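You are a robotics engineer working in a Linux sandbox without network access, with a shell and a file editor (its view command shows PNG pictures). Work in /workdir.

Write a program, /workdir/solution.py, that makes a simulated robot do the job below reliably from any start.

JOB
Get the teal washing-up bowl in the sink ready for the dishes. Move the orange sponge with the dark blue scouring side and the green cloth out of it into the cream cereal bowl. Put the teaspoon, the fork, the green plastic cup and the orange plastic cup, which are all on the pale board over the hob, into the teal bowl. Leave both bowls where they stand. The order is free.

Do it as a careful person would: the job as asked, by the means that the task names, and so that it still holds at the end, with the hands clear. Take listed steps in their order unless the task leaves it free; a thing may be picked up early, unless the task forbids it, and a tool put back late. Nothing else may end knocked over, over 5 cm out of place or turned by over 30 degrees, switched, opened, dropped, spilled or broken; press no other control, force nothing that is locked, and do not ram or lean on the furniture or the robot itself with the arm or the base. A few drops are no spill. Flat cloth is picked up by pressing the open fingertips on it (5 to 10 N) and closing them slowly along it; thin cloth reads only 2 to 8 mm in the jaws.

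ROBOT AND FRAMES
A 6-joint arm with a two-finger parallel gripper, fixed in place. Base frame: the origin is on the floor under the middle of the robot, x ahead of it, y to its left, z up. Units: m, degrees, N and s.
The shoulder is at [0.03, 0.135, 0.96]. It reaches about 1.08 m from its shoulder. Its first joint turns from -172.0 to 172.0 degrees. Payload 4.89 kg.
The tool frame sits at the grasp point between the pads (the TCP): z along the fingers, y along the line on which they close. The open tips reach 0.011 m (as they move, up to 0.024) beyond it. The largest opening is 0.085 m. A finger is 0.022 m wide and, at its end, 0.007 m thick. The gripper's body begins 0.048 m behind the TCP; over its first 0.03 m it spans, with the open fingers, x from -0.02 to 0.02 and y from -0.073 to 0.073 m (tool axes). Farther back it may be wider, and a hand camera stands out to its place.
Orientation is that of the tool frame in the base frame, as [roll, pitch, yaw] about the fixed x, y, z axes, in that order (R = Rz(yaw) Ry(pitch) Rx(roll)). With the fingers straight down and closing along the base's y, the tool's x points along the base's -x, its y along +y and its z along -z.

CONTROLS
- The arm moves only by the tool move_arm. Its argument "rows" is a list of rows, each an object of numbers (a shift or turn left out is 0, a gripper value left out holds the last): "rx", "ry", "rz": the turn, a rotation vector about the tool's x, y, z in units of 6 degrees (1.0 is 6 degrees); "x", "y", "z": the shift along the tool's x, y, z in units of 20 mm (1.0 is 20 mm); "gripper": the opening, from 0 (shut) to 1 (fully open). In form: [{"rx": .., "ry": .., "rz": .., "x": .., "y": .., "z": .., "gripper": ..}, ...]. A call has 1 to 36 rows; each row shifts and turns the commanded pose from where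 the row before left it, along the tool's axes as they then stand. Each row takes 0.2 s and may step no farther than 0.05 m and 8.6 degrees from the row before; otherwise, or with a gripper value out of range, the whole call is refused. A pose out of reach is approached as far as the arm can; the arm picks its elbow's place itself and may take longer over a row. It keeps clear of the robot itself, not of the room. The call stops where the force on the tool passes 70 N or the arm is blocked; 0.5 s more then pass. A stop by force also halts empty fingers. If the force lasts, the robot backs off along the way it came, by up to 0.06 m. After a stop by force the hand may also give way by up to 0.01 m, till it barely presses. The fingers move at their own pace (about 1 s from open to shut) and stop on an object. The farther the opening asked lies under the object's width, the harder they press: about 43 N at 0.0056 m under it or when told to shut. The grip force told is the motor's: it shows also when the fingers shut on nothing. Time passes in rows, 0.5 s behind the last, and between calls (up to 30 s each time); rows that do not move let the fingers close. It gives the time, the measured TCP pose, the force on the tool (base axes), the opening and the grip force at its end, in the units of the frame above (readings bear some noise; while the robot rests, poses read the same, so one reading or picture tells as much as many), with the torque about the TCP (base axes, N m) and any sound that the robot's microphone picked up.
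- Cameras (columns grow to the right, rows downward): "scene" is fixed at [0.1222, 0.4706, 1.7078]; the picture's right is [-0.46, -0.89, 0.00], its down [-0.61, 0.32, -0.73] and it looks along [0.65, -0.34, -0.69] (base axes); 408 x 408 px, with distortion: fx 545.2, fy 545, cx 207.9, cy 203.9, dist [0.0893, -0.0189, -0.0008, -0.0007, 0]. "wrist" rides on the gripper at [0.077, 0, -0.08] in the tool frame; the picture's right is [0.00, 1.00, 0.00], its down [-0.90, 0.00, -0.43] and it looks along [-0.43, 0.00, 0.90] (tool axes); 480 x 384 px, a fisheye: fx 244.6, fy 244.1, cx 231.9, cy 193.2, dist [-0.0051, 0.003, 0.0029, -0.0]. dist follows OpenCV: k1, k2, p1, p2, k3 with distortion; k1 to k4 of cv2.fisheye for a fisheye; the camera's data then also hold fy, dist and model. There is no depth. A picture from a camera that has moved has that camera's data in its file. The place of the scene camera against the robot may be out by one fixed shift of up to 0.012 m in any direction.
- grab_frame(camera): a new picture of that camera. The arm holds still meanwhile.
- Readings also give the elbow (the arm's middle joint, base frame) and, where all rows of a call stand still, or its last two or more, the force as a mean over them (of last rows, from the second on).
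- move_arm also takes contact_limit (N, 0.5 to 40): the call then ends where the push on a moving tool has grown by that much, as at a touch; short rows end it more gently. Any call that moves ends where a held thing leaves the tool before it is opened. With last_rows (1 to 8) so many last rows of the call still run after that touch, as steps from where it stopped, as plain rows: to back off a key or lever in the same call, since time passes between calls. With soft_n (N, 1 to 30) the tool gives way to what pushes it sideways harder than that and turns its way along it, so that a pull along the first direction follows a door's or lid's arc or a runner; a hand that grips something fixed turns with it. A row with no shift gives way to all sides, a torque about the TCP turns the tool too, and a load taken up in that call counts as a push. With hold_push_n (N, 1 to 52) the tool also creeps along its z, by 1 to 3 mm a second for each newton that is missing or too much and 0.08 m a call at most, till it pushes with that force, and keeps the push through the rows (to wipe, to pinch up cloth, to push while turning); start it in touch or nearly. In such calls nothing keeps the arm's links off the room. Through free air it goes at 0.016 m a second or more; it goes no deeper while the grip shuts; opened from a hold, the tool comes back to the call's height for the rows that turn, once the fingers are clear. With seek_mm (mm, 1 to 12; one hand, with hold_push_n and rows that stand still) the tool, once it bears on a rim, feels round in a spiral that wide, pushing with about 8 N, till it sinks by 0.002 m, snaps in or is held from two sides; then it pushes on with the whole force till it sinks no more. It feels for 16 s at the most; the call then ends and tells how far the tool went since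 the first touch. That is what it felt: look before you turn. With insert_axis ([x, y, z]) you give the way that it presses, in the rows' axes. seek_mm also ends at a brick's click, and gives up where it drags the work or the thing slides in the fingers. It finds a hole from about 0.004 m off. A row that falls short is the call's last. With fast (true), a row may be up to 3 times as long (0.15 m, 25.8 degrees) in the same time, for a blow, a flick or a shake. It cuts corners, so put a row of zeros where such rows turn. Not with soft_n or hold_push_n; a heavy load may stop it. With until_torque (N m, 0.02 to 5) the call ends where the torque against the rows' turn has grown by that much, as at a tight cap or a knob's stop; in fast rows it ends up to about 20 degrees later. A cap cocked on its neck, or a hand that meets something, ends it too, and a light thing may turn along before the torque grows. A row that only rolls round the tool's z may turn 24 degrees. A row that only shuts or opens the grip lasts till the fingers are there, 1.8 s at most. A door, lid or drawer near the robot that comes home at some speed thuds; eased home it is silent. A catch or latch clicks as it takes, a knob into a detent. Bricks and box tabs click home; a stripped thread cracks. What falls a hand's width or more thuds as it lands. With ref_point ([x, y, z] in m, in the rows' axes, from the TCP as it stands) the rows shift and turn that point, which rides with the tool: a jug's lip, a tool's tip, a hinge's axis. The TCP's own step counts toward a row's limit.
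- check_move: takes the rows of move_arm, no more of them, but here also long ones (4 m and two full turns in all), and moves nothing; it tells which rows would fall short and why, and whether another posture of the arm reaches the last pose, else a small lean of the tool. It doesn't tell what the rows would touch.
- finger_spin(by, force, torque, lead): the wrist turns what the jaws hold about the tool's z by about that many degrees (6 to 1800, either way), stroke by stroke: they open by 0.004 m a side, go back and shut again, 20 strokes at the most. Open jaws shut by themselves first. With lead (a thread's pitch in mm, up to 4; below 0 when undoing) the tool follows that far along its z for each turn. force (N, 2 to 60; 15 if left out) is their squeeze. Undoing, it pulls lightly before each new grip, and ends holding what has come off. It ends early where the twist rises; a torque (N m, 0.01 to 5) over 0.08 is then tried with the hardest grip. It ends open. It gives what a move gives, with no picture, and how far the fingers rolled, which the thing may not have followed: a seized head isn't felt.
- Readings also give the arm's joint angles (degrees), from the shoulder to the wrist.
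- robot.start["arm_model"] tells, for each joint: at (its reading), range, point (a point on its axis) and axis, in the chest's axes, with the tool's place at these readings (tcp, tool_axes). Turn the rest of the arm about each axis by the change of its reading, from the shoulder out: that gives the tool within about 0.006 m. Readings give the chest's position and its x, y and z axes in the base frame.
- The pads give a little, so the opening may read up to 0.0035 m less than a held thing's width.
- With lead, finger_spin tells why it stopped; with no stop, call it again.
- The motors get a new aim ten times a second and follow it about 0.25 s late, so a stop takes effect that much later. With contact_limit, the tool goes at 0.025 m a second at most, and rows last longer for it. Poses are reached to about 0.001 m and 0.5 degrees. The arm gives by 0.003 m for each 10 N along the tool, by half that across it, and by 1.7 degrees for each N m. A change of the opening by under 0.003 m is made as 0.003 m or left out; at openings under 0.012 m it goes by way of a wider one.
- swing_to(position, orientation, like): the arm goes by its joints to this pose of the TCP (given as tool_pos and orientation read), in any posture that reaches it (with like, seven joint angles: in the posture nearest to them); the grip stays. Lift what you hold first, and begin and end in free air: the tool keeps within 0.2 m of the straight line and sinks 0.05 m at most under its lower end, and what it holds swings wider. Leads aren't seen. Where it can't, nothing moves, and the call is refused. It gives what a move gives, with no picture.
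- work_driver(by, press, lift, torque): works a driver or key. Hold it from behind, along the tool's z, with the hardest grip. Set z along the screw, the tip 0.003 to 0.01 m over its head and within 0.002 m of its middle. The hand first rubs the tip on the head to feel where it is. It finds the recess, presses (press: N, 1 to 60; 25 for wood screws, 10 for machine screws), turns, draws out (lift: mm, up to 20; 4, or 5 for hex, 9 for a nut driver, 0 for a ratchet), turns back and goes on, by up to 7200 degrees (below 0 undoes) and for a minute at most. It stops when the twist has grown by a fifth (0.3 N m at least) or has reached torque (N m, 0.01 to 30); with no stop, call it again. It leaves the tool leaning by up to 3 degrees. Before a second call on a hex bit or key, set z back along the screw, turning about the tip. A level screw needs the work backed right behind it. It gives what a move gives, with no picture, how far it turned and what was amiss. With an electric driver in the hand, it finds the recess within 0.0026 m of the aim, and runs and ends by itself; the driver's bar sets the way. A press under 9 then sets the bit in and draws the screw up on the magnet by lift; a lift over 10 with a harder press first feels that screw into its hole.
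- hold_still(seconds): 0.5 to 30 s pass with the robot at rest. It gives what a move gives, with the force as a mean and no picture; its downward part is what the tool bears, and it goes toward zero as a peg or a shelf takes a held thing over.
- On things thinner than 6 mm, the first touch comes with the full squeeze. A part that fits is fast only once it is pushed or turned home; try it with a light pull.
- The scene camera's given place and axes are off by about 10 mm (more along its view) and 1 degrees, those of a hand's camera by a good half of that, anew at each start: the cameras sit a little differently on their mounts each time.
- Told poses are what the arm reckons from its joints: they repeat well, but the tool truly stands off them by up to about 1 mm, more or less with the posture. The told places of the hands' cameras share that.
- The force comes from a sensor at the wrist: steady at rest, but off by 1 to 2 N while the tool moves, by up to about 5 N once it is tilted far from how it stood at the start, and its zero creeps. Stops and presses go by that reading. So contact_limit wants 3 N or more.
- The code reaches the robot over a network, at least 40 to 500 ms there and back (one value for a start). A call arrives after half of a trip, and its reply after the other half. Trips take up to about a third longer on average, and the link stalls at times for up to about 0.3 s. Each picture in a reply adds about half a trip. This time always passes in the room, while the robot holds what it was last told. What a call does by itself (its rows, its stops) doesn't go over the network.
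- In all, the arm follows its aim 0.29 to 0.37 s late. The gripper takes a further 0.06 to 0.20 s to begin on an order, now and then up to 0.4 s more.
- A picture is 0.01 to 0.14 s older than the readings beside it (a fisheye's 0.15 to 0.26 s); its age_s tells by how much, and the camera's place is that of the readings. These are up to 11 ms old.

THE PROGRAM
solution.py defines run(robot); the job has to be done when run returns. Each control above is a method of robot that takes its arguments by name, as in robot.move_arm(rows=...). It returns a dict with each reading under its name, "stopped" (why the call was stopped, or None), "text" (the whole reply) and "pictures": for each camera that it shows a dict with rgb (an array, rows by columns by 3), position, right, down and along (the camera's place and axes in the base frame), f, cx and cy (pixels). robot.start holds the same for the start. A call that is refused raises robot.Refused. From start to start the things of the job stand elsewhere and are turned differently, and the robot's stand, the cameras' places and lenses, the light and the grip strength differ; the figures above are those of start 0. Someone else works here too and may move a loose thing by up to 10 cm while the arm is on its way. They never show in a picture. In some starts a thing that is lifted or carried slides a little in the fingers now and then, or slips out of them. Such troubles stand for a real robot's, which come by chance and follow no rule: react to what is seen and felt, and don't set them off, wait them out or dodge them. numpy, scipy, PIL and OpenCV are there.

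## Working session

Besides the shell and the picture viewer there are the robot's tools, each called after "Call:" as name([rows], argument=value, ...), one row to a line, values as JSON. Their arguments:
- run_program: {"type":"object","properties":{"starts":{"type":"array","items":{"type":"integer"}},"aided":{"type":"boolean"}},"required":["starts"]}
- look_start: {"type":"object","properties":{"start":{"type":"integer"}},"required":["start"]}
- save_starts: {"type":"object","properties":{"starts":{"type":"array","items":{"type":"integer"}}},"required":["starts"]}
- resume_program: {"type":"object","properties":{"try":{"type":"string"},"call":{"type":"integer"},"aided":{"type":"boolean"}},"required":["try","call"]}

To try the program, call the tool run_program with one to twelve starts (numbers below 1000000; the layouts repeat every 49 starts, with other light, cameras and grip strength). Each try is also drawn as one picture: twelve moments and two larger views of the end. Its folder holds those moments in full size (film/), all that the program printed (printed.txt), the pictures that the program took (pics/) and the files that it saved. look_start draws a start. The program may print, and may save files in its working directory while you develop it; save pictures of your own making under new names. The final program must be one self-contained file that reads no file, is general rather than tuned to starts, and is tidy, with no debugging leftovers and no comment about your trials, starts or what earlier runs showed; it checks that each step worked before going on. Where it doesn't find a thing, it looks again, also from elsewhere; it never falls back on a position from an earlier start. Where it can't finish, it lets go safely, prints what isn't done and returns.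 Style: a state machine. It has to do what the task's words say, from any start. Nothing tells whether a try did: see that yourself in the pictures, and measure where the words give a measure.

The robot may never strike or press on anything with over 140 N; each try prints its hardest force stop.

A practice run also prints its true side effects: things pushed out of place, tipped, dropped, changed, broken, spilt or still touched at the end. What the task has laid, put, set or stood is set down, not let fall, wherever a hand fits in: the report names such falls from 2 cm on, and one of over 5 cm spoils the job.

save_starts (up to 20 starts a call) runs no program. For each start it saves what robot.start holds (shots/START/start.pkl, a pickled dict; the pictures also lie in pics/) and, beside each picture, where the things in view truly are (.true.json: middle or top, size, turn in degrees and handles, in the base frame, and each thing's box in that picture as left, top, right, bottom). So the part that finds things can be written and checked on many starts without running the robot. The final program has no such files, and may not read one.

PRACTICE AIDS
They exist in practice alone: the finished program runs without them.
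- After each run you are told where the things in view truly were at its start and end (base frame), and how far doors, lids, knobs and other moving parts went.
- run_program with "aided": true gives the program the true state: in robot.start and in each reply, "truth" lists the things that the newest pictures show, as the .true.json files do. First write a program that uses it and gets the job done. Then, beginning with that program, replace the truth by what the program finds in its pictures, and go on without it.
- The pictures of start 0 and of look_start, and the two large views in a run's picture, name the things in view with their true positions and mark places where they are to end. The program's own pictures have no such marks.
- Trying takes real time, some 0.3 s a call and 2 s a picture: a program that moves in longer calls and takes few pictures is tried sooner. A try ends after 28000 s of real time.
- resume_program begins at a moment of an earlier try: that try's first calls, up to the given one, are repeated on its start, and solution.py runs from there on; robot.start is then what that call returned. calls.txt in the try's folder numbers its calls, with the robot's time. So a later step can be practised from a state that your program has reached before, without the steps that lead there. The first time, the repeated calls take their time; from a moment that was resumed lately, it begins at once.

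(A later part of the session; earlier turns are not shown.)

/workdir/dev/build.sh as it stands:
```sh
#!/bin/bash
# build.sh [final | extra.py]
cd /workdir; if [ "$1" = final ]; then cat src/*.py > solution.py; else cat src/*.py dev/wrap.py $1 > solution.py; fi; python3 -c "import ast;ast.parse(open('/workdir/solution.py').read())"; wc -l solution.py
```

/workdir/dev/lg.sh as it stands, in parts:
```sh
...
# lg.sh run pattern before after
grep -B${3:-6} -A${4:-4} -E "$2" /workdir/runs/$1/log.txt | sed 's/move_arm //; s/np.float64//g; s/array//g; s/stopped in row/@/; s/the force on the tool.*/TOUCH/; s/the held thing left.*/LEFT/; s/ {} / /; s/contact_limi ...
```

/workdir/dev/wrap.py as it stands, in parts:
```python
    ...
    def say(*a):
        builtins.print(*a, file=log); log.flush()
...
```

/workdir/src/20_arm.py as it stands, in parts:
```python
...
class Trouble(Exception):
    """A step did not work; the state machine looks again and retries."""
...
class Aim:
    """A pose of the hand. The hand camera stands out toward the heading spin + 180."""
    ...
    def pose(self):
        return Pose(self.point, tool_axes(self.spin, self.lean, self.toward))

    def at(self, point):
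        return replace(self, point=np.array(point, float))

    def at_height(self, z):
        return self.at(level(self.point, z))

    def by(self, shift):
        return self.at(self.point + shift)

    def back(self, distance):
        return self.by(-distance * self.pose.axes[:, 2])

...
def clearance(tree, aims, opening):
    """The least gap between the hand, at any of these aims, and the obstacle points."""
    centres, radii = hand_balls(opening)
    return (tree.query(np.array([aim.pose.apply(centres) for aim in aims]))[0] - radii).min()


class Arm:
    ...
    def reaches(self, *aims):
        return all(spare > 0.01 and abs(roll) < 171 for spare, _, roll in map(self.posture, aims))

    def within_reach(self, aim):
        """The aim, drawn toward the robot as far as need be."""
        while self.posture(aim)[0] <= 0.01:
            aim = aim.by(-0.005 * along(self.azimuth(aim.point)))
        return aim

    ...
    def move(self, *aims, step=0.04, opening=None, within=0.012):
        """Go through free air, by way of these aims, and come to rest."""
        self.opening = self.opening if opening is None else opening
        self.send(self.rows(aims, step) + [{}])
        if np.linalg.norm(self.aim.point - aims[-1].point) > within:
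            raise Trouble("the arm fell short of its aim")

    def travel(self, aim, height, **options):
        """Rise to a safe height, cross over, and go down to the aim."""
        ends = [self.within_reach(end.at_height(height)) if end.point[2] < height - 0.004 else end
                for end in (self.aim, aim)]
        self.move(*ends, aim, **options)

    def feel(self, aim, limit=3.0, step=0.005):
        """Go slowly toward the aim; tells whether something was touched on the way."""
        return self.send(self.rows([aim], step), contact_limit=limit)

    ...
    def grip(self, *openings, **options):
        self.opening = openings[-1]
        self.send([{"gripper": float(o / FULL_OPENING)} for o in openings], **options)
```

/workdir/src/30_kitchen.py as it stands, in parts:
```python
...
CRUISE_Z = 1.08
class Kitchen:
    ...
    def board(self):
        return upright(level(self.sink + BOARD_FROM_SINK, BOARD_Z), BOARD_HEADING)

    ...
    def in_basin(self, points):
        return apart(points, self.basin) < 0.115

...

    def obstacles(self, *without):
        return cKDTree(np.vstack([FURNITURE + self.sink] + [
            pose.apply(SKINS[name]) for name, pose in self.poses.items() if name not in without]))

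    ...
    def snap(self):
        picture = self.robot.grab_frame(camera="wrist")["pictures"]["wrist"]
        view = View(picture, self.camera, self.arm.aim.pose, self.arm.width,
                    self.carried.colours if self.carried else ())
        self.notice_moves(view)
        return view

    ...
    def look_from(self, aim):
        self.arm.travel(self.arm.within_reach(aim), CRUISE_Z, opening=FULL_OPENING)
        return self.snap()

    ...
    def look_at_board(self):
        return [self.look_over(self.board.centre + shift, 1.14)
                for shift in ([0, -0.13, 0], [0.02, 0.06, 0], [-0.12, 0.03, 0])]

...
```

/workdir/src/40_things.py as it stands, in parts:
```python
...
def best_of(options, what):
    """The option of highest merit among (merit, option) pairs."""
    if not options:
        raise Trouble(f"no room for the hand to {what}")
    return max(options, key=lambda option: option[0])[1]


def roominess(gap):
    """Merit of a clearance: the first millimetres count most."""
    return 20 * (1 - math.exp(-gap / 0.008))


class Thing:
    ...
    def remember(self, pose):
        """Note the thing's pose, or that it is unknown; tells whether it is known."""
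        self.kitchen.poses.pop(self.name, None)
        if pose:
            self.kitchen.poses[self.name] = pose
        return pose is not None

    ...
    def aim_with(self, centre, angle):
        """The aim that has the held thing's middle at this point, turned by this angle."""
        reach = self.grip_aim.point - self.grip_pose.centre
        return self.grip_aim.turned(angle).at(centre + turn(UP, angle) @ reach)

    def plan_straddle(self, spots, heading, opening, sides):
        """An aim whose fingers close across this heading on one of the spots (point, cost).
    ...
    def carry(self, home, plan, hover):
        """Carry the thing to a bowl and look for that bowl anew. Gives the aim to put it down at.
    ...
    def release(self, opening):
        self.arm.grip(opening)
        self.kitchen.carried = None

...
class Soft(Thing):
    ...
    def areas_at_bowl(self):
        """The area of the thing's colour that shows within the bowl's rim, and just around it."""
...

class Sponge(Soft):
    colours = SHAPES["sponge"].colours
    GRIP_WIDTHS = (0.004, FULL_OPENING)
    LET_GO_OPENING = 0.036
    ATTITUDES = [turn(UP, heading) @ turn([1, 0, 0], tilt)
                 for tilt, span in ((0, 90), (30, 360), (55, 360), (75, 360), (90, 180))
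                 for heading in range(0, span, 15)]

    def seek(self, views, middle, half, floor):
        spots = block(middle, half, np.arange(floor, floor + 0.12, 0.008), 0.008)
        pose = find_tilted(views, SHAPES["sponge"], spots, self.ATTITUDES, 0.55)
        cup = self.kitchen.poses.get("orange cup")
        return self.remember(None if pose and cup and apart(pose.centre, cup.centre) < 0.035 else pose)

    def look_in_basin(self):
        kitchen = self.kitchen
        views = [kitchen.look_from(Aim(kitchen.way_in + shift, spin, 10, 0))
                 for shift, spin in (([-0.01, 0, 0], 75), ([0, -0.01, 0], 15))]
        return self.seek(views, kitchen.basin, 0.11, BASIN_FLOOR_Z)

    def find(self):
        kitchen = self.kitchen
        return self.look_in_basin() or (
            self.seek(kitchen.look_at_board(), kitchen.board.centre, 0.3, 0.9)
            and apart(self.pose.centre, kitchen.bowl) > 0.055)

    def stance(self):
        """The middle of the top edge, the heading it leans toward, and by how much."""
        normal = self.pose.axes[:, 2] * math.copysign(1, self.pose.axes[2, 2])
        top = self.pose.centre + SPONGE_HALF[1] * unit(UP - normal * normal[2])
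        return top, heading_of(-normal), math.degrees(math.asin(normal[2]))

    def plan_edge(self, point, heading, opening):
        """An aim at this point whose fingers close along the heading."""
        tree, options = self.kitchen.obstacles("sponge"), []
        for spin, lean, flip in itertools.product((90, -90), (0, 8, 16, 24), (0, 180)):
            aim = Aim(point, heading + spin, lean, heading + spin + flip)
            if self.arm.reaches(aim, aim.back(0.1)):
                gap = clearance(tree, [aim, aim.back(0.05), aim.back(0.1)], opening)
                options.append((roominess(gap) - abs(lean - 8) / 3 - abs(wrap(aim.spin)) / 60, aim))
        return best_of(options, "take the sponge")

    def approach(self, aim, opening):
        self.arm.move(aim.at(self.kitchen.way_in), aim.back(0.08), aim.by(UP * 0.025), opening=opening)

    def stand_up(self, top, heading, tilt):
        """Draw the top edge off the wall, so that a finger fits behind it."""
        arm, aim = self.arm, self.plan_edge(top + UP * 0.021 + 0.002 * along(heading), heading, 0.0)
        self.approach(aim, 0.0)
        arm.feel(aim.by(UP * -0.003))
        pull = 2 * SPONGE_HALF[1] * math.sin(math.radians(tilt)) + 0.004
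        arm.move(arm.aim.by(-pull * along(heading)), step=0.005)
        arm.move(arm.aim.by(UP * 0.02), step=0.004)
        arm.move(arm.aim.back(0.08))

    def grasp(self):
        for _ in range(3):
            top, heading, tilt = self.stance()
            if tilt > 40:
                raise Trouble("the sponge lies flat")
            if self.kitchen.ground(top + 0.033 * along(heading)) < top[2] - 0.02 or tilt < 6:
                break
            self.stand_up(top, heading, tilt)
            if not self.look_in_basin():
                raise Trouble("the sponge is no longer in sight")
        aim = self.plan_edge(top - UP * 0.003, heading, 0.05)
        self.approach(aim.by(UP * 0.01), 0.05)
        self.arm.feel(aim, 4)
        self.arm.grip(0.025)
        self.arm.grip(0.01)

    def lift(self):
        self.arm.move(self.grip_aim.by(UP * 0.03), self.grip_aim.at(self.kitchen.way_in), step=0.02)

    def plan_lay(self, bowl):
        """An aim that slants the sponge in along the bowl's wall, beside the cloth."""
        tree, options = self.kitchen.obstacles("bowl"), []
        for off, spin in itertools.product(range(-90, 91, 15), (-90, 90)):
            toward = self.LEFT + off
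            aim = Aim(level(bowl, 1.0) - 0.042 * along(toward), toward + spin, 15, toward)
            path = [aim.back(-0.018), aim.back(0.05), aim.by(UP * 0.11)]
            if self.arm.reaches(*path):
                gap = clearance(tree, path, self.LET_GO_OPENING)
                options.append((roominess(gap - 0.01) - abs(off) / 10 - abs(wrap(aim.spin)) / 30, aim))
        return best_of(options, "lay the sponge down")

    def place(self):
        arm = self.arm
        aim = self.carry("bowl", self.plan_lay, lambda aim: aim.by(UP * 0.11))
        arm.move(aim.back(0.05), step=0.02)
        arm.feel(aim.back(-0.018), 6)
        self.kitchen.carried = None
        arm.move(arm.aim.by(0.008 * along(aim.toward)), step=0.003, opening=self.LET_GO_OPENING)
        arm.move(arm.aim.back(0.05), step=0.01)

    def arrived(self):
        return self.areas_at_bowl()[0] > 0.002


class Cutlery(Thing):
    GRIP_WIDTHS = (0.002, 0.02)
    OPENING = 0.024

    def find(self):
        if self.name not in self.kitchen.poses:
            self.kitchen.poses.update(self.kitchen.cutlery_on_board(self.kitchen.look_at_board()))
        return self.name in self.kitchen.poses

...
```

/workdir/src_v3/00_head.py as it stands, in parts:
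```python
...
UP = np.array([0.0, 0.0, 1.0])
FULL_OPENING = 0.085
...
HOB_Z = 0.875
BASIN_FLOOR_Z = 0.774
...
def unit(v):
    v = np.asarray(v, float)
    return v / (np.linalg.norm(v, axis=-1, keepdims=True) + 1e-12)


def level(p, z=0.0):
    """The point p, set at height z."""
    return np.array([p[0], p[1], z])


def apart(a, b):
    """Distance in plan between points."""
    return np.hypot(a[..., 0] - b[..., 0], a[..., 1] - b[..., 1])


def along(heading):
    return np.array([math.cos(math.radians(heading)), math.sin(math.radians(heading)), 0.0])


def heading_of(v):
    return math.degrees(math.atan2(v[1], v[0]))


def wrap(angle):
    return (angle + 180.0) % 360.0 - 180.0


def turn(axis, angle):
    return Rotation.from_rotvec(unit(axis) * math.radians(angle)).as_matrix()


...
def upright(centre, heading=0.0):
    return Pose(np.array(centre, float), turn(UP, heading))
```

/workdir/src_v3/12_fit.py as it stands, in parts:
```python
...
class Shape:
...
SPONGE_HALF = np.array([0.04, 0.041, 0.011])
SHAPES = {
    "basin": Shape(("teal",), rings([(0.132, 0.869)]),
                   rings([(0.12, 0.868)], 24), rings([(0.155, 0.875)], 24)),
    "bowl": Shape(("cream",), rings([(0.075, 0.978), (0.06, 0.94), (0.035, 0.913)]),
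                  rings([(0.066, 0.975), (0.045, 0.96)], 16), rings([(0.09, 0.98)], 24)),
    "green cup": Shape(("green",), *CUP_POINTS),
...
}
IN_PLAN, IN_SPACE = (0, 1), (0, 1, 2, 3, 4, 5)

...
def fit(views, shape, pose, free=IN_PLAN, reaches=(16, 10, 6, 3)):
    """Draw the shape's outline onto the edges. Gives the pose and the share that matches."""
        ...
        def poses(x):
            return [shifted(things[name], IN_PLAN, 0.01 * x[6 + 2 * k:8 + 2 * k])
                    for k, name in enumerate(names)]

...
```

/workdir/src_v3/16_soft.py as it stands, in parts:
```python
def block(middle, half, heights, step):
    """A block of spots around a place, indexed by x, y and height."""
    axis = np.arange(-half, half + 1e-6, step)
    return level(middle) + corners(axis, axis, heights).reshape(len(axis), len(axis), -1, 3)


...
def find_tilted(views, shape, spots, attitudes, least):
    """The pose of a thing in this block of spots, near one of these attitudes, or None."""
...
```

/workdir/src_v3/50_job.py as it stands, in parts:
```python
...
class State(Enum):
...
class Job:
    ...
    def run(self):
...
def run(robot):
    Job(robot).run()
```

```bash
cd /workdir && cat > dev/x7.py <<'E'


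def experiment(job):
    V = int(os.getcwd().split('start')[-1]) % 4
    T = {t.name: t for t in job.things}
    k, arm = job.kitchen, job.arm
    s = T['sponge']; job.things = [T['cloth'], s]
    def tr(tag):
        k.snap(); t = [t for t in job.box['truth'] if 'sponge' in t['name']][0]
        say('#T', tag, 'w', arm.width, arm.squeeze, 'tcp', arm.aim.point, 'c', t['centre'], 'z', [c[2] for c in t['corners']])
    def trials():
        n = 0
        for _ in range(9):
            top, heading, tilt = s.stance()
            say('# tilt', round(tilt), s.pose.centre.round(3), [t['centre'] for t in job.box['truth'] if 'sponge' in t['name']])
            if tilt < 35:
                s.stand_up(top, heading, 70); s.look_in_basin(); continue
            h0 = heading_of(s.pose.axes[:, 0])
            p = fit([k.snap()], SHAPES['sponge'], upright(level(s.pose.centre, BASIN_FLOOR_Z + .016), h0), (0, 1, 5))[0]
            hs = [heading_of(p.axes[:, 0]) + q + (45 if V == 2 else 0) for q in (0, 90, 180, 270)]
            out = min(hs, key=lambda h: apart(p.centre + .04 * along(h), k.basin))
            opening, off, lean, push = ((.06, .02, 0, (10, 16, 22)[n]), (.06, .022, 18, (6, 10, 15)[n]), (.07, (.035, .03, .025)[n], 0, 4), (.05, 0, 0, (10, 18, 26)[n]))[V]
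            spin = out if V == 2 else out + 90
            spin = min((spin, spin + 180), key=lambda a: abs(wrap(a - 20)))
            aim = Aim(level(p.centre + off * along(out), BASIN_FLOOR_Z + 0.012), spin, lean, out + 180)
            say('# flat', p.centre.round(3), round(out), clearance(k.obstacles('sponge'), [aim.by(UP * .01)], opening).round(3))
            arm.move(aim.at(k.way_in), aim.by(UP * .1), aim.by(UP * .05), opening=opening)
            arm.feel(aim, push)
            arm.grip(*[opening] * 4, hold_push_n=push); tr('down')
            arm.grip(*np.linspace(opening - .005, 0.008, 10), hold_push_n=push); arm.grip(0.008, 0.008); tr('shut')
            try: arm.move(arm.aim.by(UP * .09), step=.015, within=.05)
            except Trouble as e: say('#T', str(e)[:50])
            tr('lifted')
            arm.feel(arm.aim.by(UP * -.07), 4); arm.grip(.06, .06)
            try: arm.move(aim.at(k.way_in))
            except Trouble as e: say('#T', str(e)[:50])
            s.look_in_basin(); n += 1
            if n == 3: break
    def grasp():
        try: trials()
        except KeyError: say('#T lost')
        job.tries[State.REVIEW] = 9; job.things = []
        raise Trouble('end')
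    s.grasp = grasp
    job.run()
E
dev/build.sh dev/x7.py
```

```text
1586 solution.py
```

Call:
run_program(starts=[28,29,30,27], aided=true)

```text
start 28: the program ran to its end; ended at 254 s after 98 calls; force stops 0; side effects: none; picture: runs/033_start28/film.png
truly, at the start (base frame, m): scouring sponge middle [0.845, -0.229, 0.819]; cereal bowl middle [0.689, 0.155, 0.946], turned 173.0 degrees; microfibre cloth middle [0.824, -0.138, 0.792], its own corners [[0.768, -0.074, 0.842], [0.739, -0.21, 0.805], [0.875, -0.146, 0.812], [0.897, -0.11, 0.824]], 41% lying open; teaspoon middle [0.653, 0.331, 0.919], turned -176.0 degrees; washing-up bowl middle [0.816, -0.16, 0.824], turned -87.0 degrees; fork middle [0.69, 0.42, 0.923], turned 0.0 degrees; plastic cup middle [0.846, 0.16, 0.962], turned -165.0 degrees; plastic cup middle [0.89, 0.271, 0.962], turned -89.0 degrees
truly, at the end (base frame, m): scouring sponge middle [0.843, -0.208, 0.788]; cereal bowl middle [0.689, 0.155, 0.946], turned 173.0 degrees; microfibre cloth middle [0.696, 0.163, 0.954], its own corners [[0.662, 0.155, 0.923], [0.682, 0.097, 0.952], [0.714, 0.139, 0.922], [0.686, 0.159, 0.922]], 19% lying open; teaspoon middle [0.653, 0.331, 0.919], turned -176.0 degrees; washing-up bowl middle [0.83, -0.179, 0.824], turned -91.0 degrees; fork middle [0.69, 0.42, 0.923], turned 0.0 degrees; plastic cup middle [0.846, 0.16, 0.962], turned -165.0 degrees; plastic cup middle [0.89, 0.271, 0.962], turned -89.0 degrees
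truly, parts that move: flame guard turns from 0 (shut) to 94 (open) degrees: 94 at the start, 94 to 94 on the way, 94 at the end; front ring knob turns from 0 (shut) to 150 (open) degrees: 0 at the start, 0 to 0 on the way, 0 at the end; rear ring knob turns from 0 (shut) to 150 (open) degrees: 0 at the start, 0 to 0 on the way, 0 at the end; folding leaf turns from 0 (shut) to 165 (open) degrees: -0 at the start, -0 to -0 on the way, -0 at the end; large ring knob turns from 0 (shut) to 150 (open) degrees: 0 at the start, 0 to 0 on the way, 0 at the end; tap spout turns from 0 (shut) to 90 (open) degrees: 0 at the start, 0 to 0 on the way, 0 at the end; sink plug's pull ring turns from 0 (shut) to 180 (open) degrees: -0 at the start, -0 to -0 on the way, -0 at the end; worktop lid turns from 0 (shut) to 97 (open) degrees: 97 at the start, 97 to 97 on the way, 97 at the end
GRASP: end
The job is done.

start 29: the program ran to its end; ended at 202 s after 98 calls; force stops 0; side effects: none; picture: runs/033_start29/film.png
truly, at the start (base frame, m): scouring sponge middle [0.895, -0.229, 0.819]; cereal bowl middle [0.758, 0.183, 0.946], turned 80.0 degrees; microfibre cloth middle [0.874, -0.138, 0.792], its own corners [[0.818, -0.074, 0.842], [0.789, -0.21, 0.805], [0.925, -0.146, 0.812], [0.947, -0.11, 0.824]], 41% lying open; teaspoon middle [0.671, 0.352, 0.919], turned -8.0 degrees; washing-up bowl middle [0.866, -0.16, 0.824], turned -87.0 degrees; fork middle [0.74, 0.42, 0.923], turned 0.0 degrees; plastic cup middle [0.929, 0.132, 0.962], turned -116.0 degrees; plastic cup middle [0.939, 0.347, 0.962], turned -72.0 degrees
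truly, at the end (base frame, m): scouring sponge middle [0.889, -0.194, 0.788]; cereal bowl middle [0.758, 0.183, 0.946], turned 80.0 degrees; microfibre cloth middle [0.761, 0.191, 0.956], its own corners [[0.731, 0.186, 0.923], [0.753, 0.124, 0.954], [0.783, 0.166, 0.923], [0.758, 0.189, 0.922]], 20% lying open; teaspoon middle [0.671, 0.352, 0.919], turned -8.0 degrees; washing-up bowl middle [0.871, -0.167, 0.824], turned -87.0 degrees; fork middle [0.74, 0.42, 0.923], turned 0.0 degrees; plastic cup middle [0.929, 0.132, 0.962], turned -116.0 degrees; plastic cup middle [0.939, 0.347, 0.962], turned -72.0 degrees; hob cover board middle [0.787, 0.279, 0.906], turned -93.0 degrees
truly, parts that move: flame guard turns from 0 (shut) to 94 (open) degrees: 94 at the start, 94 to 94 on the way, 94 at the end; front ring knob turns from 0 (shut) to 150 (open) degrees: 0 at the start, 0 to 0 on the way, 0 at the end; rear ring knob turns from 0 (shut) to 150 (open) degrees: 0 at the start, 0 to 0 on the way, 0 at the end; folding leaf turns from 0 (shut) to 165 (open) degrees: -0 at the start, -0 to -0 on the way, -0 at the end; large ring knob turns from 0 (shut) to 150 (open) degrees: 0 at the start, 0 to 0 on the way, 0 at the end; sink plug's pull ring turns from 0 (shut) to 180 (open) degrees: -0 at the start, -0 to -0 on the way, -0 at the end; worktop lid turns from 0 (shut) to 97 (open) degrees: 97 at the start, 97 to 97 on the way, 97 at the end; tap spout turns from 0 (shut) to 90 (open) degrees: 0 at the start, 0 to 0 on the way, 0 at the end
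GRASP: end
The job is done.

start 30: the program ran to its end; ended at 203 s after 97 calls; force stops 0; side effects: none; picture: runs/033_start30/film.png
truly, at the start (base frame, m): scouring sponge middle [0.895, -0.179, 0.819]; cereal bowl middle [0.715, 0.226, 0.946], turned 36.0 degrees; microfibre cloth middle [0.874, -0.088, 0.792], its own corners [[0.818, -0.024, 0.842], [0.789, -0.16, 0.805], [0.925, -0.096, 0.812], [0.947, -0.06, 0.824]], 41% lying open; teaspoon middle [0.653, 0.384, 0.919], turned 165.0 degrees; washing-up bowl middle [0.866, -0.11, 0.824], turned -87.0 degrees; fork middle [0.816, 0.444, 0.923], turned -114.0 degrees; plastic cup middle [0.918, 0.186, 0.962], turned -148.0 degrees; plastic cup middle [0.938, 0.337, 0.962], turned -31.0 degrees
truly, at the end (base frame, m): scouring sponge middle [0.839, -0.09, 0.788]; cereal bowl middle [0.717, 0.227, 0.946], turned 35.0 degrees; microfibre cloth middle [0.723, 0.232, 0.958], its own corners [[0.711, 0.231, 0.926], [0.683, 0.194, 0.937], [0.75, 0.223, 0.928], [0.736, 0.219, 0.923]], 18% lying open; teaspoon middle [0.653, 0.384, 0.919], turned 165.0 degrees; washing-up bowl middle [0.865, -0.111, 0.824], turned -87.0 degrees; fork middle [0.816, 0.444, 0.923], turned -114.0 degrees; plastic cup middle [0.918, 0.186, 0.962], turned -148.0 degrees; plastic cup middle [0.938, 0.337, 0.962], turned -31.0 degrees
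truly, parts that move: flame guard turns from 0 (shut) to 94 (open) degrees: 94 at the start, 94 to 94 on the way, 94 at the end; rear ring knob turns from 0 (shut) to 150 (open) degrees: 0 at the start, 0 to 0 on the way, 0 at the end; front ring knob turns from 0 (shut) to 150 (open) degrees: 0 at the start, 0 to 0 on the way, 0 at the end; large ring knob turns from 0 (shut) to 150 (open) degrees: 0 at the start, 0 to 0 on the way, 0 at the end; folding leaf turns from 0 (shut) to 165 (open) degrees: -0 at the start, -0 to -0 on the way, -0 at the end; sink plug's pull ring turns from 0 (shut) to 180 (open) degrees: -0 at the start, -0 to -0 on the way, -0 at the end; worktop lid turns from 0 (shut) to 97 (open) degrees: 97 at the start, 97 to 97 on the way, 97 at the end; tap spout turns from 0 (shut) to 90 (open) degrees: 0 at the start, 0 to 0 on the way, 0 at the end
GRASP: end
The job is done.

start 27: the program ran to its end; ended at 438 s after 200 calls; force stops 0; side effects: none; picture: runs/033_start27/film.png
truly, at the start (base frame, m): scouring sponge middle [0.895, -0.229, 0.819]; cereal bowl middle [0.722, 0.16, 0.946], turned -10.0 degrees; microfibre cloth middle [0.874, -0.138, 0.792], its own corners [[0.818, -0.074, 0.842], [0.789, -0.21, 0.805], [0.925, -0.146, 0.812], [0.947, -0.11, 0.824]], 41% lying open; teaspoon middle [0.691, 0.333, 0.919], turned -139.0 degrees; washing-up bowl middle [0.866, -0.161, 0.824], turned -87.0 degrees; fork middle [0.74, 0.42, 0.923], turned 0.0 degrees; plastic cup middle [0.882, 0.189, 0.962], turned -75.0 degrees; plastic cup middle [0.871, 0.337, 0.962], turned 98.0 degrees
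truly, at the end (base frame, m): scouring sponge middle [0.866, -0.171, 0.788]; cereal bowl middle [0.723, 0.161, 0.946], turned -11.0 degrees; microfibre cloth middle [0.723, 0.166, 0.956], its own corners [[0.688, 0.105, 0.992], [0.677, 0.125, 0.965], [0.755, 0.167, 0.937], [0.732, 0.192, 0.924]], 18% lying open; teaspoon middle [0.691, 0.333, 0.919], turned -139.0 degrees; washing-up bowl middle [0.874, -0.157, 0.824], turned -87.0 degrees; fork middle [0.74, 0.42, 0.923], turned 0.0 degrees; plastic cup middle [0.882, 0.189, 0.962], turned -75.0 degrees; plastic cup middle [0.871, 0.337, 0.962], turned 98.0 degrees
truly, parts that move: flame guard turns from 0 (shut) to 94 (open) degrees: 94 at the start, 94 to 94 on the way, 94 at the end; rear ring knob turns from 0 (shut) to 150 (open) degrees: 0 at the start, 0 to 0 on the way, 0 at the end; front ring knob turns from 0 (shut) to 150 (open) degrees: 0 at the start, 0 to 0 on the way, 0 at the end; large ring knob turns from 0 (shut) to 150 (open) degrees: 0 at the start, 0 to 0 on the way, 0 at the end; folding leaf turns from 0 (shut) to 165 (open) degrees: -0 at the start, -0 to -0 on the way, -0 at the end; sink plug's pull ring turns from 0 (shut) to 180 (open) degrees: -0 at the start, -0 to -0 on the way, -0 at the end; tap spout turns from 0 (shut) to 90 (open) degrees: 0 at the start, 0 to 0 on the way, 0 at the end; hot tap turns from 0 (shut) to 120 (open) degrees: 0 at the start, 0 to 0 on the way, 0 at the end
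GRASP: stopped in row 5: the held thing left the tool; the commanded p
GRASP: stopped in row 6: the held thing left the tool; the commanded p
GRASP: stopped in row 7: the held thing left the tool; the commanded p
GRASP: stopped in row 5: the held thing left the tool; the commanded p
GRASP: stopped in row 7: the held thing left the tool; the commanded p
GRASP: stopped in row 6: the held thing left the tool; the commanded p
GRASP: end
The job is done.
```

```bash
cd /workdir; R=$(ls runs | tail -1 | cut -c1-3); for s in 28 29 30 27; do echo == $s; grep -E "^#T|^# (flat|[A-Z]+:)" runs/${R}_start$s/log.txt | sed 's/  */ /g' | cut -c1-140; done
```

```text
== 28
# flat [ 0.82 -0.166 0.79 ] 111 0.021
#T down w 0.0612 2.3 tcp [ 0.8135 -0.1486 0.8088] c [0.819, -0.164, 0.788] z [0.791, 0.787, 0.786, 0.78]
#T shut w 0.0115 15.0 tcp [ 0.8142 -0.1473 0.8145] c [0.819, -0.161, 0.791] z [0.796, 0.785, 0.787, 0.798]
#T lifted w 0.0096 7.9 tcp [ 0.8125 -0.1482 0.8974] c [0.821, -0.168, 0.855] z [0.848, 0.864, 0.862, 0.847]
# flat [ 0.825 -0.177 0.79 ] 112 0.023
#T down w 0.0643 7.8 tcp [ 0.8207 -0.1622 0.7968] c [0.823, -0.169, 0.788] z [0.782, 0.785, 0.786, 0.786]
#T shut w 0.0132 22.2 tcp [ 0.8206 -0.1613 0.8099] c [0.825, -0.173, 0.79] z [0.788, 0.789, 0.791, 0.791]
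#T lifted w 0.0115 17.0 tcp [ 0.8197 -0.1615 0.8912] c [0.825, -0.177, 0.856] z [0.853, 0.866, 0.868, 0.854]
# flat [ 0.831 -0.192 0.79 ] 113 0.021
#T down w 0.0653 10.8 tcp [ 0.8247 -0.176 0.7944] c [0.827, -0.18, 0.788] z [0.786, 0.795, 0.79, 0.788]
#T shut w 0.0379 18.1 tcp [ 0.8242 -0.1731 0.7984] c [0.829, -0.184, 0.791] z [0.793, 0.794, 0.793, 0.796]
#T lifted w 0.0084 5.0 tcp [ 0.8235 -0.1727 0.8769] c [0.831, -0.188, 0.822] z [0.798, 0.847, 0.844, 0.796]
# GRASP: end
== 29
# flat [ 0.867 -0.166 0.79 ] 112 -0.002
#T down w 0.0608 2.5 tcp [ 0.8594 -0.1464 0.8025] c [0.871, -0.166, 0.788] z [0.788, 0.788, 0.788, 0.786]
#T shut w 0.0143 23.7 tcp [ 0.8598 -0.1465 0.8067] c [0.87, -0.162, 0.791] z [0.796, 0.793, 0.8, 0.797]
#T lifted w 0.012 17.1 tcp [ 0.8591 -0.1474 0.8906] c [0.872, -0.168, 0.864] z [0.858, 0.867, 0.869, 0.86]
# flat [ 0.872 -0.176 0.79 ] 116 0.008
#T down w 0.0611 3.0 tcp [ 0.8634 -0.1568 0.8022] c [0.875, -0.174, 0.788] z [0.788, 0.788, 0.788, 0.786]
#T shut w 0.0156 22.0 tcp [ 0.8644 -0.1577 0.8051] c [0.875, -0.172, 0.79] z [0.793, 0.793, 0.799, 0.795]
#T lifted w 0.0125 15.9 tcp [ 0.8635 -0.1583 0.8873] c [0.879, -0.178, 0.86] z [0.855, 0.864, 0.865, 0.852]
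# flat [ 0.878 -0.186 0.79 ] 119 0.015
#T down w 0.0616 5.1 tcp [ 0.8686 -0.1669 0.802 ] c [0.882, -0.184, 0.788] z [0.789, 0.787, 0.787, 0.787]
#T shut w 0.0151 23.8 tcp [ 0.8703 -0.1684 0.8039] c [0.882, -0.182, 0.79] z [0.796, 0.792, 0.798, 0.796]
#T lifted w 0.012 16.1 tcp [ 0.8698 -0.169 0.8834] c [0.887, -0.189, 0.855] z [0.857, 0.858, 0.858, 0.848]
# GRASP: end
== 30
# flat [ 0.869 -0.114 0.79 ] 156 -0.002
#T down w 0.0703 0.3 tcp [ 0.8368 -0.1004 0.7908] c [0.87, -0.115, 0.788] z [0.789, 0.786, 0.786, 0.787]
#T shut w 0.0145 24.1 tcp [ 0.8365 -0.1001 0.7986] c [0.867, -0.116, 0.789] z [0.791, 0.783, 0.786, 0.794]
#T lifted w 0.0145 23.7 tcp [ 0.8367 -0.1001 0.8872] c [0.867, -0.116, 0.878] z [0.88, 0.872, 0.875, 0.883]
# flat [ 0.871 -0.115 0.79 ] 154 0.003
#T down w 0.0708 1.8 tcp [ 0.8445 -0.1021 0.807 ] c [0.873, -0.117, 0.788] z [0.794, 0.796, 0.785, 0.785]
#T shut w 0.0128 20.8 tcp [ 0.8446 -0.1016 0.8147] c [0.872, -0.116, 0.791] z [0.796, 0.796, 0.786, 0.787]
#T lifted w 0.0101 6.7 tcp [ 0.8448 -0.1014 0.901 ] c [0.846, -0.105, 0.837] z [0.837, 0.84, 0.838, 0.838]
# flat [ 0.811 -0.103 0.79 ] 360 -0.002
#T down w 0.0708 1.1 tcp [ 0.8362 -0.1035 0.8154] c [0.838, -0.096, 0.788] z [0.789, 0.785, 0.786, 0.784]
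#T shut w 0.0061 3.2 tcp [ 0.8368 -0.1035 0.8228] c [0.839, -0.096, 0.789] z [0.788, 0.792, 0.785, 0.788]
#T stopped in row 3: the held thing left the tool; th
#T lifted w 0.0084 0.0 tcp [ 0.836 -0.1034 0.8613] c [0.839, -0.09, 0.788] z [0.789, 0.787, 0.786, 0.787]
# GRASP: end
== 27
# GRASP: stopped in row 5: the held thing left the tool; the commanded pose is now the measured one
# flat [ 0.868 -0.164 0.79 ] 112 0.023
#T down w 0.0508 2.1 tcp [ 0.8688 -0.1639 0.8167] c [0.871, -0.166, 0.787] z [0.788, 0.785, 0.785, 0.786]
# GRASP: stopped in row 6: the held thing left the tool; the commanded pose is now the measured one
# flat [ 0.872 -0.172 0.79 ] 106 0.023
#T down w 0.0508 2.0 tcp [ 0.8727 -0.1724 0.8168] c [0.874, -0.172, 0.787] z [0.788, 0.785, 0.785, 0.786]
# GRASP: stopped in row 7: the held thing left the tool; the commanded pose is now the measured one
# flat [ 0.873 -0.172 0.79 ] 106 0.024
#T down w 0.0508 1.5 tcp [ 0.8737 -0.173 0.8172] c [0.875, -0.172, 0.787] z [0.788, 0.785, 0.785, 0.786]
#T shut w 0.0088 7.0 tcp [ 0.8736 -0.1725 0.8191] c [0.876, -0.172, 0.79] z [0.789, 0.789, 0.787, 0.789]
#T stopped in row 4: the held thing left the tool; th
#T lifted w 0.0067 0.0 tcp [ 0.8728 -0.1725 0.866 ] c [0.875, -0.172, 0.788] z [0.789, 0.787, 0.786, 0.787]
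# flat [ 0.874 -0.173 0.79 ] 106 0.024
#T down w 0.0491 3.3 tcp [ 0.8753 -0.174 0.8113] c [0.877, -0.173, 0.786] z [0.788, 0.786, 0.786, 0.778]
# GRASP: stopped in row 5: the held thing left the tool; the commanded pose is now the measured one
# flat [ 0.876 -0.171 0.79 ] 105 0.026
#T down w 0.0504 1.8 tcp [ 0.8761 -0.1714 0.8173] c [0.879, -0.173, 0.787] z [0.788, 0.785, 0.785, 0.786]
# GRASP: stopped in row 7: the held thing left the tool; the commanded pose is now the measured one
# flat [ 0.874 -0.165 0.79 ] -165 0.014
#T down w 0.0504 1.5 tcp [ 0.8749 -0.1646 0.8169] c [0.877, -0.165, 0.787] z [0.788, 0.785, 0.785, 0.786]
#T shut w 0.0076 5.2 tcp [ 0.8751 -0.1653 0.8196] c [0.878, -0.165, 0.789] z [0.785, 0.785, 0.785, 0.785]
#T stopped in row 4: the held thing left the tool; th
#T lifted w 0.0084 0.0 tcp [ 0.8743 -0.1645 0.8627] c [0.874, -0.165, 0.788] z [0.789, 0.787, 0.786, 0.787]
# flat [ 0.858 -0.168 0.79 ] 376 0.016
#T down w 0.0491 3.2 tcp [ 0.8589 -0.168 0.8112] c [0.86, -0.17, 0.786] z [0.789, 0.786, 0.785, 0.786]
# GRASP: stopped in row 6: the held thing left the tool; the commanded pose is now the measured one
# flat [ 0.859 -0.169 0.79 ] 378 0.015
#T down w 0.0504 1.8 tcp [ 0.8592 -0.1687 0.8162] c [0.861, -0.17, 0.787] z [0.788, 0.785, 0.785, 0.786]
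#T shut w 0.0061 3.5 tcp [ 0.8597 -0.1685 0.8191] c [0.86, -0.171, 0.789] z [0.795, 0.787, 0.781, 0.781]
#T stopped in row 4: the held thing left the tool; th
#T lifted w 0.0076 0.1 tcp [ 0.8584 -0.1681 0.863 ] c [0.862, -0.17, 0.788] z [0.789, 0.787, 0.786, 0.787]
# flat [ 0.845 -0.175 0.79 ] 24 0.017
#T down w 0.0508 3.6 tcp [ 0.8459 -0.1753 0.8115] c [0.845, -0.175, 0.786] z [0.788, 0.785, 0.785, 0.786]
#T shut w 0.0071 6.0 tcp [ 0.8461 -0.1755 0.8149] c [0.847, -0.175, 0.789] z [0.787, 0.788, 0.788, 0.791]
#T stopped in row 4: the held thing left the tool; th
#T lifted w 0.0076 0.1 tcp [ 0.8445 -0.175 0.8618] c [0.859, -0.169, 0.788] z [0.789, 0.786, 0.786, 0.787]
# flat [ 0.862 -0.166 0.79 ] 113 0.017
#T down w 0.0517 6.7 tcp [ 0.864 -0.167 0.807] c [0.865, -0.166, 0.786] z [0.79, 0.786, 0.786, 0.78]
#T shut w 0.0105 14.5 tcp [ 0.8646 -0.1671 0.812 ] c [0.866, -0.167, 0.787] z [0.787, 0.791, 0.788, 0.79]
#T stopped in row 5: the held thing left the tool; th
#T lifted w 0.008 0.1 tcp [ 0.8627 -0.1661 0.8635] c [0.866, -0.171, 0.788] z [0.789, 0.787, 0.786, 0.787]
# GRASP: end
```

```bash
cd /workdir && python3 - <<'E'
p='src/12_fit.py'
s=open(p).read()
s=s.replace("IN_PLAN, IN_SPACE = (0, 1), (0, 1, 2, 3, 4, 5)","""
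# What a fit may change: shifts along x, y and z, then turns about them.
IN_PLAN, TURNING_IN_PLAN, IN_SPACE = (0, 1), (0, 1, 5), (0, 1, 2, 3, 4, 5)""")
open(p,'w').write(s)

p='src/30_kitchen.py'
s=open(p).read()
s=s.replace('''    def obstacles(self, *without):''','''    def gate(self, aim):
        """The place in free air from which the hand goes down to this aim."""
        if self.in_basin(aim.point):
            return aim.at(self.way_in)
        return self.arm.within_reach(aim.at_height(CRUISE_Z + 0.04))

    def obstacles(self, *without):''')
open(p,'w').write(s)

p='src/40_things.py'
s=open(p).read()
i=s.index("class Sponge(Soft):"); j=s.index("class Cutlery(Thing):")
new='''class Sponge(Soft):
    """Taken by its top edge. Lying flat it is wider than the jaws, so it is taken by a corner."""

    colours = SHAPES["sponge"].colours
    GRIP_WIDTHS = (0.004, FULL_OPENING)
    EDGE_OPENING, CORNER_OPENING, LET_GO_OPENING = 0.05, 0.078, 0.036
    ATTITUDES = [turn(UP, heading) @ turn([1, 0, 0], tilt)
                 for tilt, span in ((0, 90), (30, 360), (55, 360), (75, 360), (90, 180))
                 for heading in range(0, span, 15)]

    def __init__(self, name, kitchen):
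        super().__init__(name, kitchen)
        self.flat = False

    def seek(self, views, middle, half, floor):
        spots = block(middle, half, np.arange(floor, floor + 0.12, 0.008), 0.008)
        pose = find_tilted(views, SHAPES["sponge"], spots, self.ATTITUDES, 0.55)
        cup = self.kitchen.poses.get("orange cup")
        if pose is None or (cup and apart(pose.centre, cup.centre) < 0.035):
            return self.remember(None)
        ground = self.kitchen.ground(pose.centre)
        self.flat = abs(pose.axes[2, 2]) > 0.6 and pose.centre[2] < ground + 0.031
        if self.flat:
            lying = upright(level(pose.centre, ground + 0.016), heading_of(pose.axes[:, 0]))
            pose, _ = fit(views, SHAPES["sponge"], lying, TURNING_IN_PLAN)
        return self.remember(pose)

    def look_in_basin(self):
        kitchen = self.kitchen
        views = [kitchen.look_from(Aim(kitchen.way_in + shift, spin, 10, 0))
                 for shift, spin in (([-0.01, 0, 0], 75), ([0, -0.01, 0], 15))]
        return self.seek(views, kitchen.basin, 0.11, BASIN_FLOOR_Z)

    def find(self):
        kitchen = self.kitchen
        return self.look_in_basin() or (
            self.seek(kitchen.look_at_board(), kitchen.board.centre, 0.3, HOB_Z)
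            and apart(self.pose.centre, kitchen.bowl) > 0.055)

    def stance(self):
        """The middle of the top edge, the heading it leans toward, and by how much."""
        normal = self.pose.axes[:, 2] * math.copysign(1, self.pose.axes[2, 2])
        top = self.pose.centre + SPONGE_HALF[1] * unit(UP - normal * normal[2])
        return top, heading_of(-normal), math.degrees(math.asin(min(normal[2], 1)))

    def plan_edge(self, point, heading, opening):
        """An aim at this point whose fingers close along the heading."""
        tree, options = self.kitchen.obstacles("sponge"), []
        for spin, lean, flip in itertools.product((90, -90), (0, 8, 16, 24), (0, 180)):
            aim = Aim(point, heading + spin, lean, heading + spin + flip)
            if self.arm.reaches(aim, aim.back(0.1)):
                gap = clearance(tree, [aim, aim.back(0.05), aim.back(0.1)], opening)
                merit = roominess(gap) - abs(lean - 8) / 3 - abs(wrap(aim.spin)) / 60
                options.append((merit, aim))
        return best_of(options, "take the sponge")

    def approach(self, aim, opening):
        self.arm.move(self.kitchen.gate(aim), aim.back(0.08), aim.by(UP * 0.025), opening=opening)

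    def stand_up(self, top, heading, tilt):
        """Draw the top edge off the wall, so that a finger fits behind it."""
        arm, aim = self.arm, self.plan_edge(top + UP * 0.021 + 0.002 * along(heading), heading, 0.0)
        self.approach(aim, 0.0)
        arm.feel(aim.by(UP * -0.003))
        pull = 2 * SPONGE_HALF[1] * math.sin(math.radians(tilt)) + 0.004
        arm.move(arm.aim.by(-pull * along(heading)), step=0.005)
        arm.move(arm.aim.by(UP * 0.02), step=0.004)
        arm.move(arm.aim.back(0.08))

    def take_edge(self, top, heading):
        aim = self.plan_edge(top - UP * 0.003, heading, self.EDGE_OPENING)
        self.approach(aim.by(UP * 0.01), self.EDGE_OPENING)
        self.arm.feel(aim, 4)
        self.arm.grip(0.025)
        self.arm.grip(0.01)

    def take_corner(self):
        """Set the fingertips down on both sides of the roomiest corner, and close them."""
        tree, centre = self.kitchen.obstacles("sponge"), self.pose.centre
        out = max(heading_of(self.pose.axes[:, 0]) + np.arange(45, 360, 90),
                  key=lambda heading: tree.query(centre + 0.04 * along(heading))[0])
        aim = self.plan_straddle([(centre + 0.036 * along(out), 0)], out, self.CORNER_OPENING, (0,))
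        self.approach(aim.by(UP * 0.015), self.CORNER_OPENING)
        self.arm.feel(aim.by(UP * -0.006), 4)
        self.arm.grip(*np.linspace(self.CORNER_OPENING, 0.008, 12), hold_push_n=4)
        self.arm.grip(0.008, 0.008)

    def grasp(self):
        for _ in range(4):
            if self.flat:
                return self.take_corner()
            top, heading, tilt = self.stance()
            if self.kitchen.ground(top + 0.033 * along(heading)) < top[2] - 0.02 or tilt < 6:
                return self.take_edge(top, heading)
            self.stand_up(top, heading, tilt)
            if not self.look_in_basin():
                raise Trouble("the sponge is no longer in sight")
        raise Trouble("the sponge does not come off the wall")

    def lift(self):
        self.arm.move(self.grip_aim.by(UP * 0.03), self.kitchen.gate(self.grip_aim), step=0.02)

    def plan_slant(self, bowl):
        """An aim that slants the sponge in along the bowl's wall, beside the cloth."""
        tree, options = self.kitchen.obstacles("bowl"), []
        for off, spin in itertools.product(range(-90, 91, 15), (-90, 90)):
            toward = self.LEFT + off
            aim = Aim(level(bowl, 1.0) - 0.042 * along(toward), toward + spin, 15, toward)
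            path = [aim.back(-0.018), aim.back(0.05), aim.by(UP * 0.11)]
            if self.arm.reaches(*path):
                merit = roominess(clearance(tree, path, self.LET_GO_OPENING) - 0.01)
                options.append((merit - abs(off) / 10 - abs(wrap(aim.spin)) / 30, aim))
        return best_of(options, "lay the sponge down")

    def slant_in(self):
        arm = self.arm
        aim = self.carry("bowl", self.plan_slant, lambda aim: aim.by(UP * 0.11))
        arm.move(aim.back(0.05), step=0.02)
        arm.feel(aim.back(-0.018), 6)
        self.kitchen.carried = None
        arm.move(arm.aim.by(0.008 * along(aim.toward)), step=0.003, opening=self.LET_GO_OPENING)
        arm.move(arm.aim.back(0.05), step=0.01)

    def plan_lay(self, bowl):
        """An aim that lays the sponge on the cloth, with the held corner over the free side."""
        tree, options = self.kitchen.obstacles("bowl"), []
        for angle in range(0, 360, 15):
            aim = self.aim_with(level(bowl, 0.965), angle)
            path = [aim, aim.back(0.06), aim.by(UP * 0.13)]
            if self.arm.reaches(*path):
                off = wrap(heading_of(bowl - aim.point) - self.LEFT)
                merit = roominess(clearance(tree, path, self.CORNER_OPENING) - 0.01)
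                options.append((merit - abs(off) / 10, aim))
        return best_of(options, "lay the sponge down")

    def lay_in(self):
        arm = self.arm
        aim = self.carry("bowl", self.plan_lay, lambda aim: aim.by(UP * 0.13))
        arm.move(aim.by(UP * 0.06), step=0.02)
        arm.feel(aim, 6)
        self.release(self.CORNER_OPENING)
        arm.move(arm.aim.back(0.06), step=0.015)

    def place(self):
        return self.lay_in() if self.flat else self.slant_in()

    def arrived(self):
        return self.areas_at_bowl()[0] > 0.002


'''
open(p,'w').write(s[:i]+new+s[j:])
E
cat > dev/x7.py <<'E'


def experiment(job):
    V = int(os.getcwd().split('start')[-1]) % 4
    T = {t.name: t for t in job.things}
    k, arm = job.kitchen, job.arm
    s = T['sponge']; job.things = [T['cloth'], s]
    first = [True]
    if V < 3:
        old = s.grasp
        def grasp():
            if first[0]:
                first[0] = False
                top, heading, tilt = s.stance()
                s.stand_up(top, heading, 70); s.look_in_basin()
            say('# flat', s.flat, s.pose.centre.round(3), [t['centre'] for t in job.box['truth'] if 'sponge' in t['name']])
            old()
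        s.grasp = grasp
    else:
        old = s.place
        def place():
            if first[0]:
                first[0] = False
                a = Aim(k.board.centre + [0, .02, .09], 0, 30, 90)
                arm.travel(a, 1.14); arm.grip(.06); arm.move(a.by([0, -.02, .05])); arm.grip(0.0); raise Trouble('injected')
            old()
        s.place = place
    job.run()
E
dev/build.sh dev/x7.py
```

```text
1628 solution.py
```

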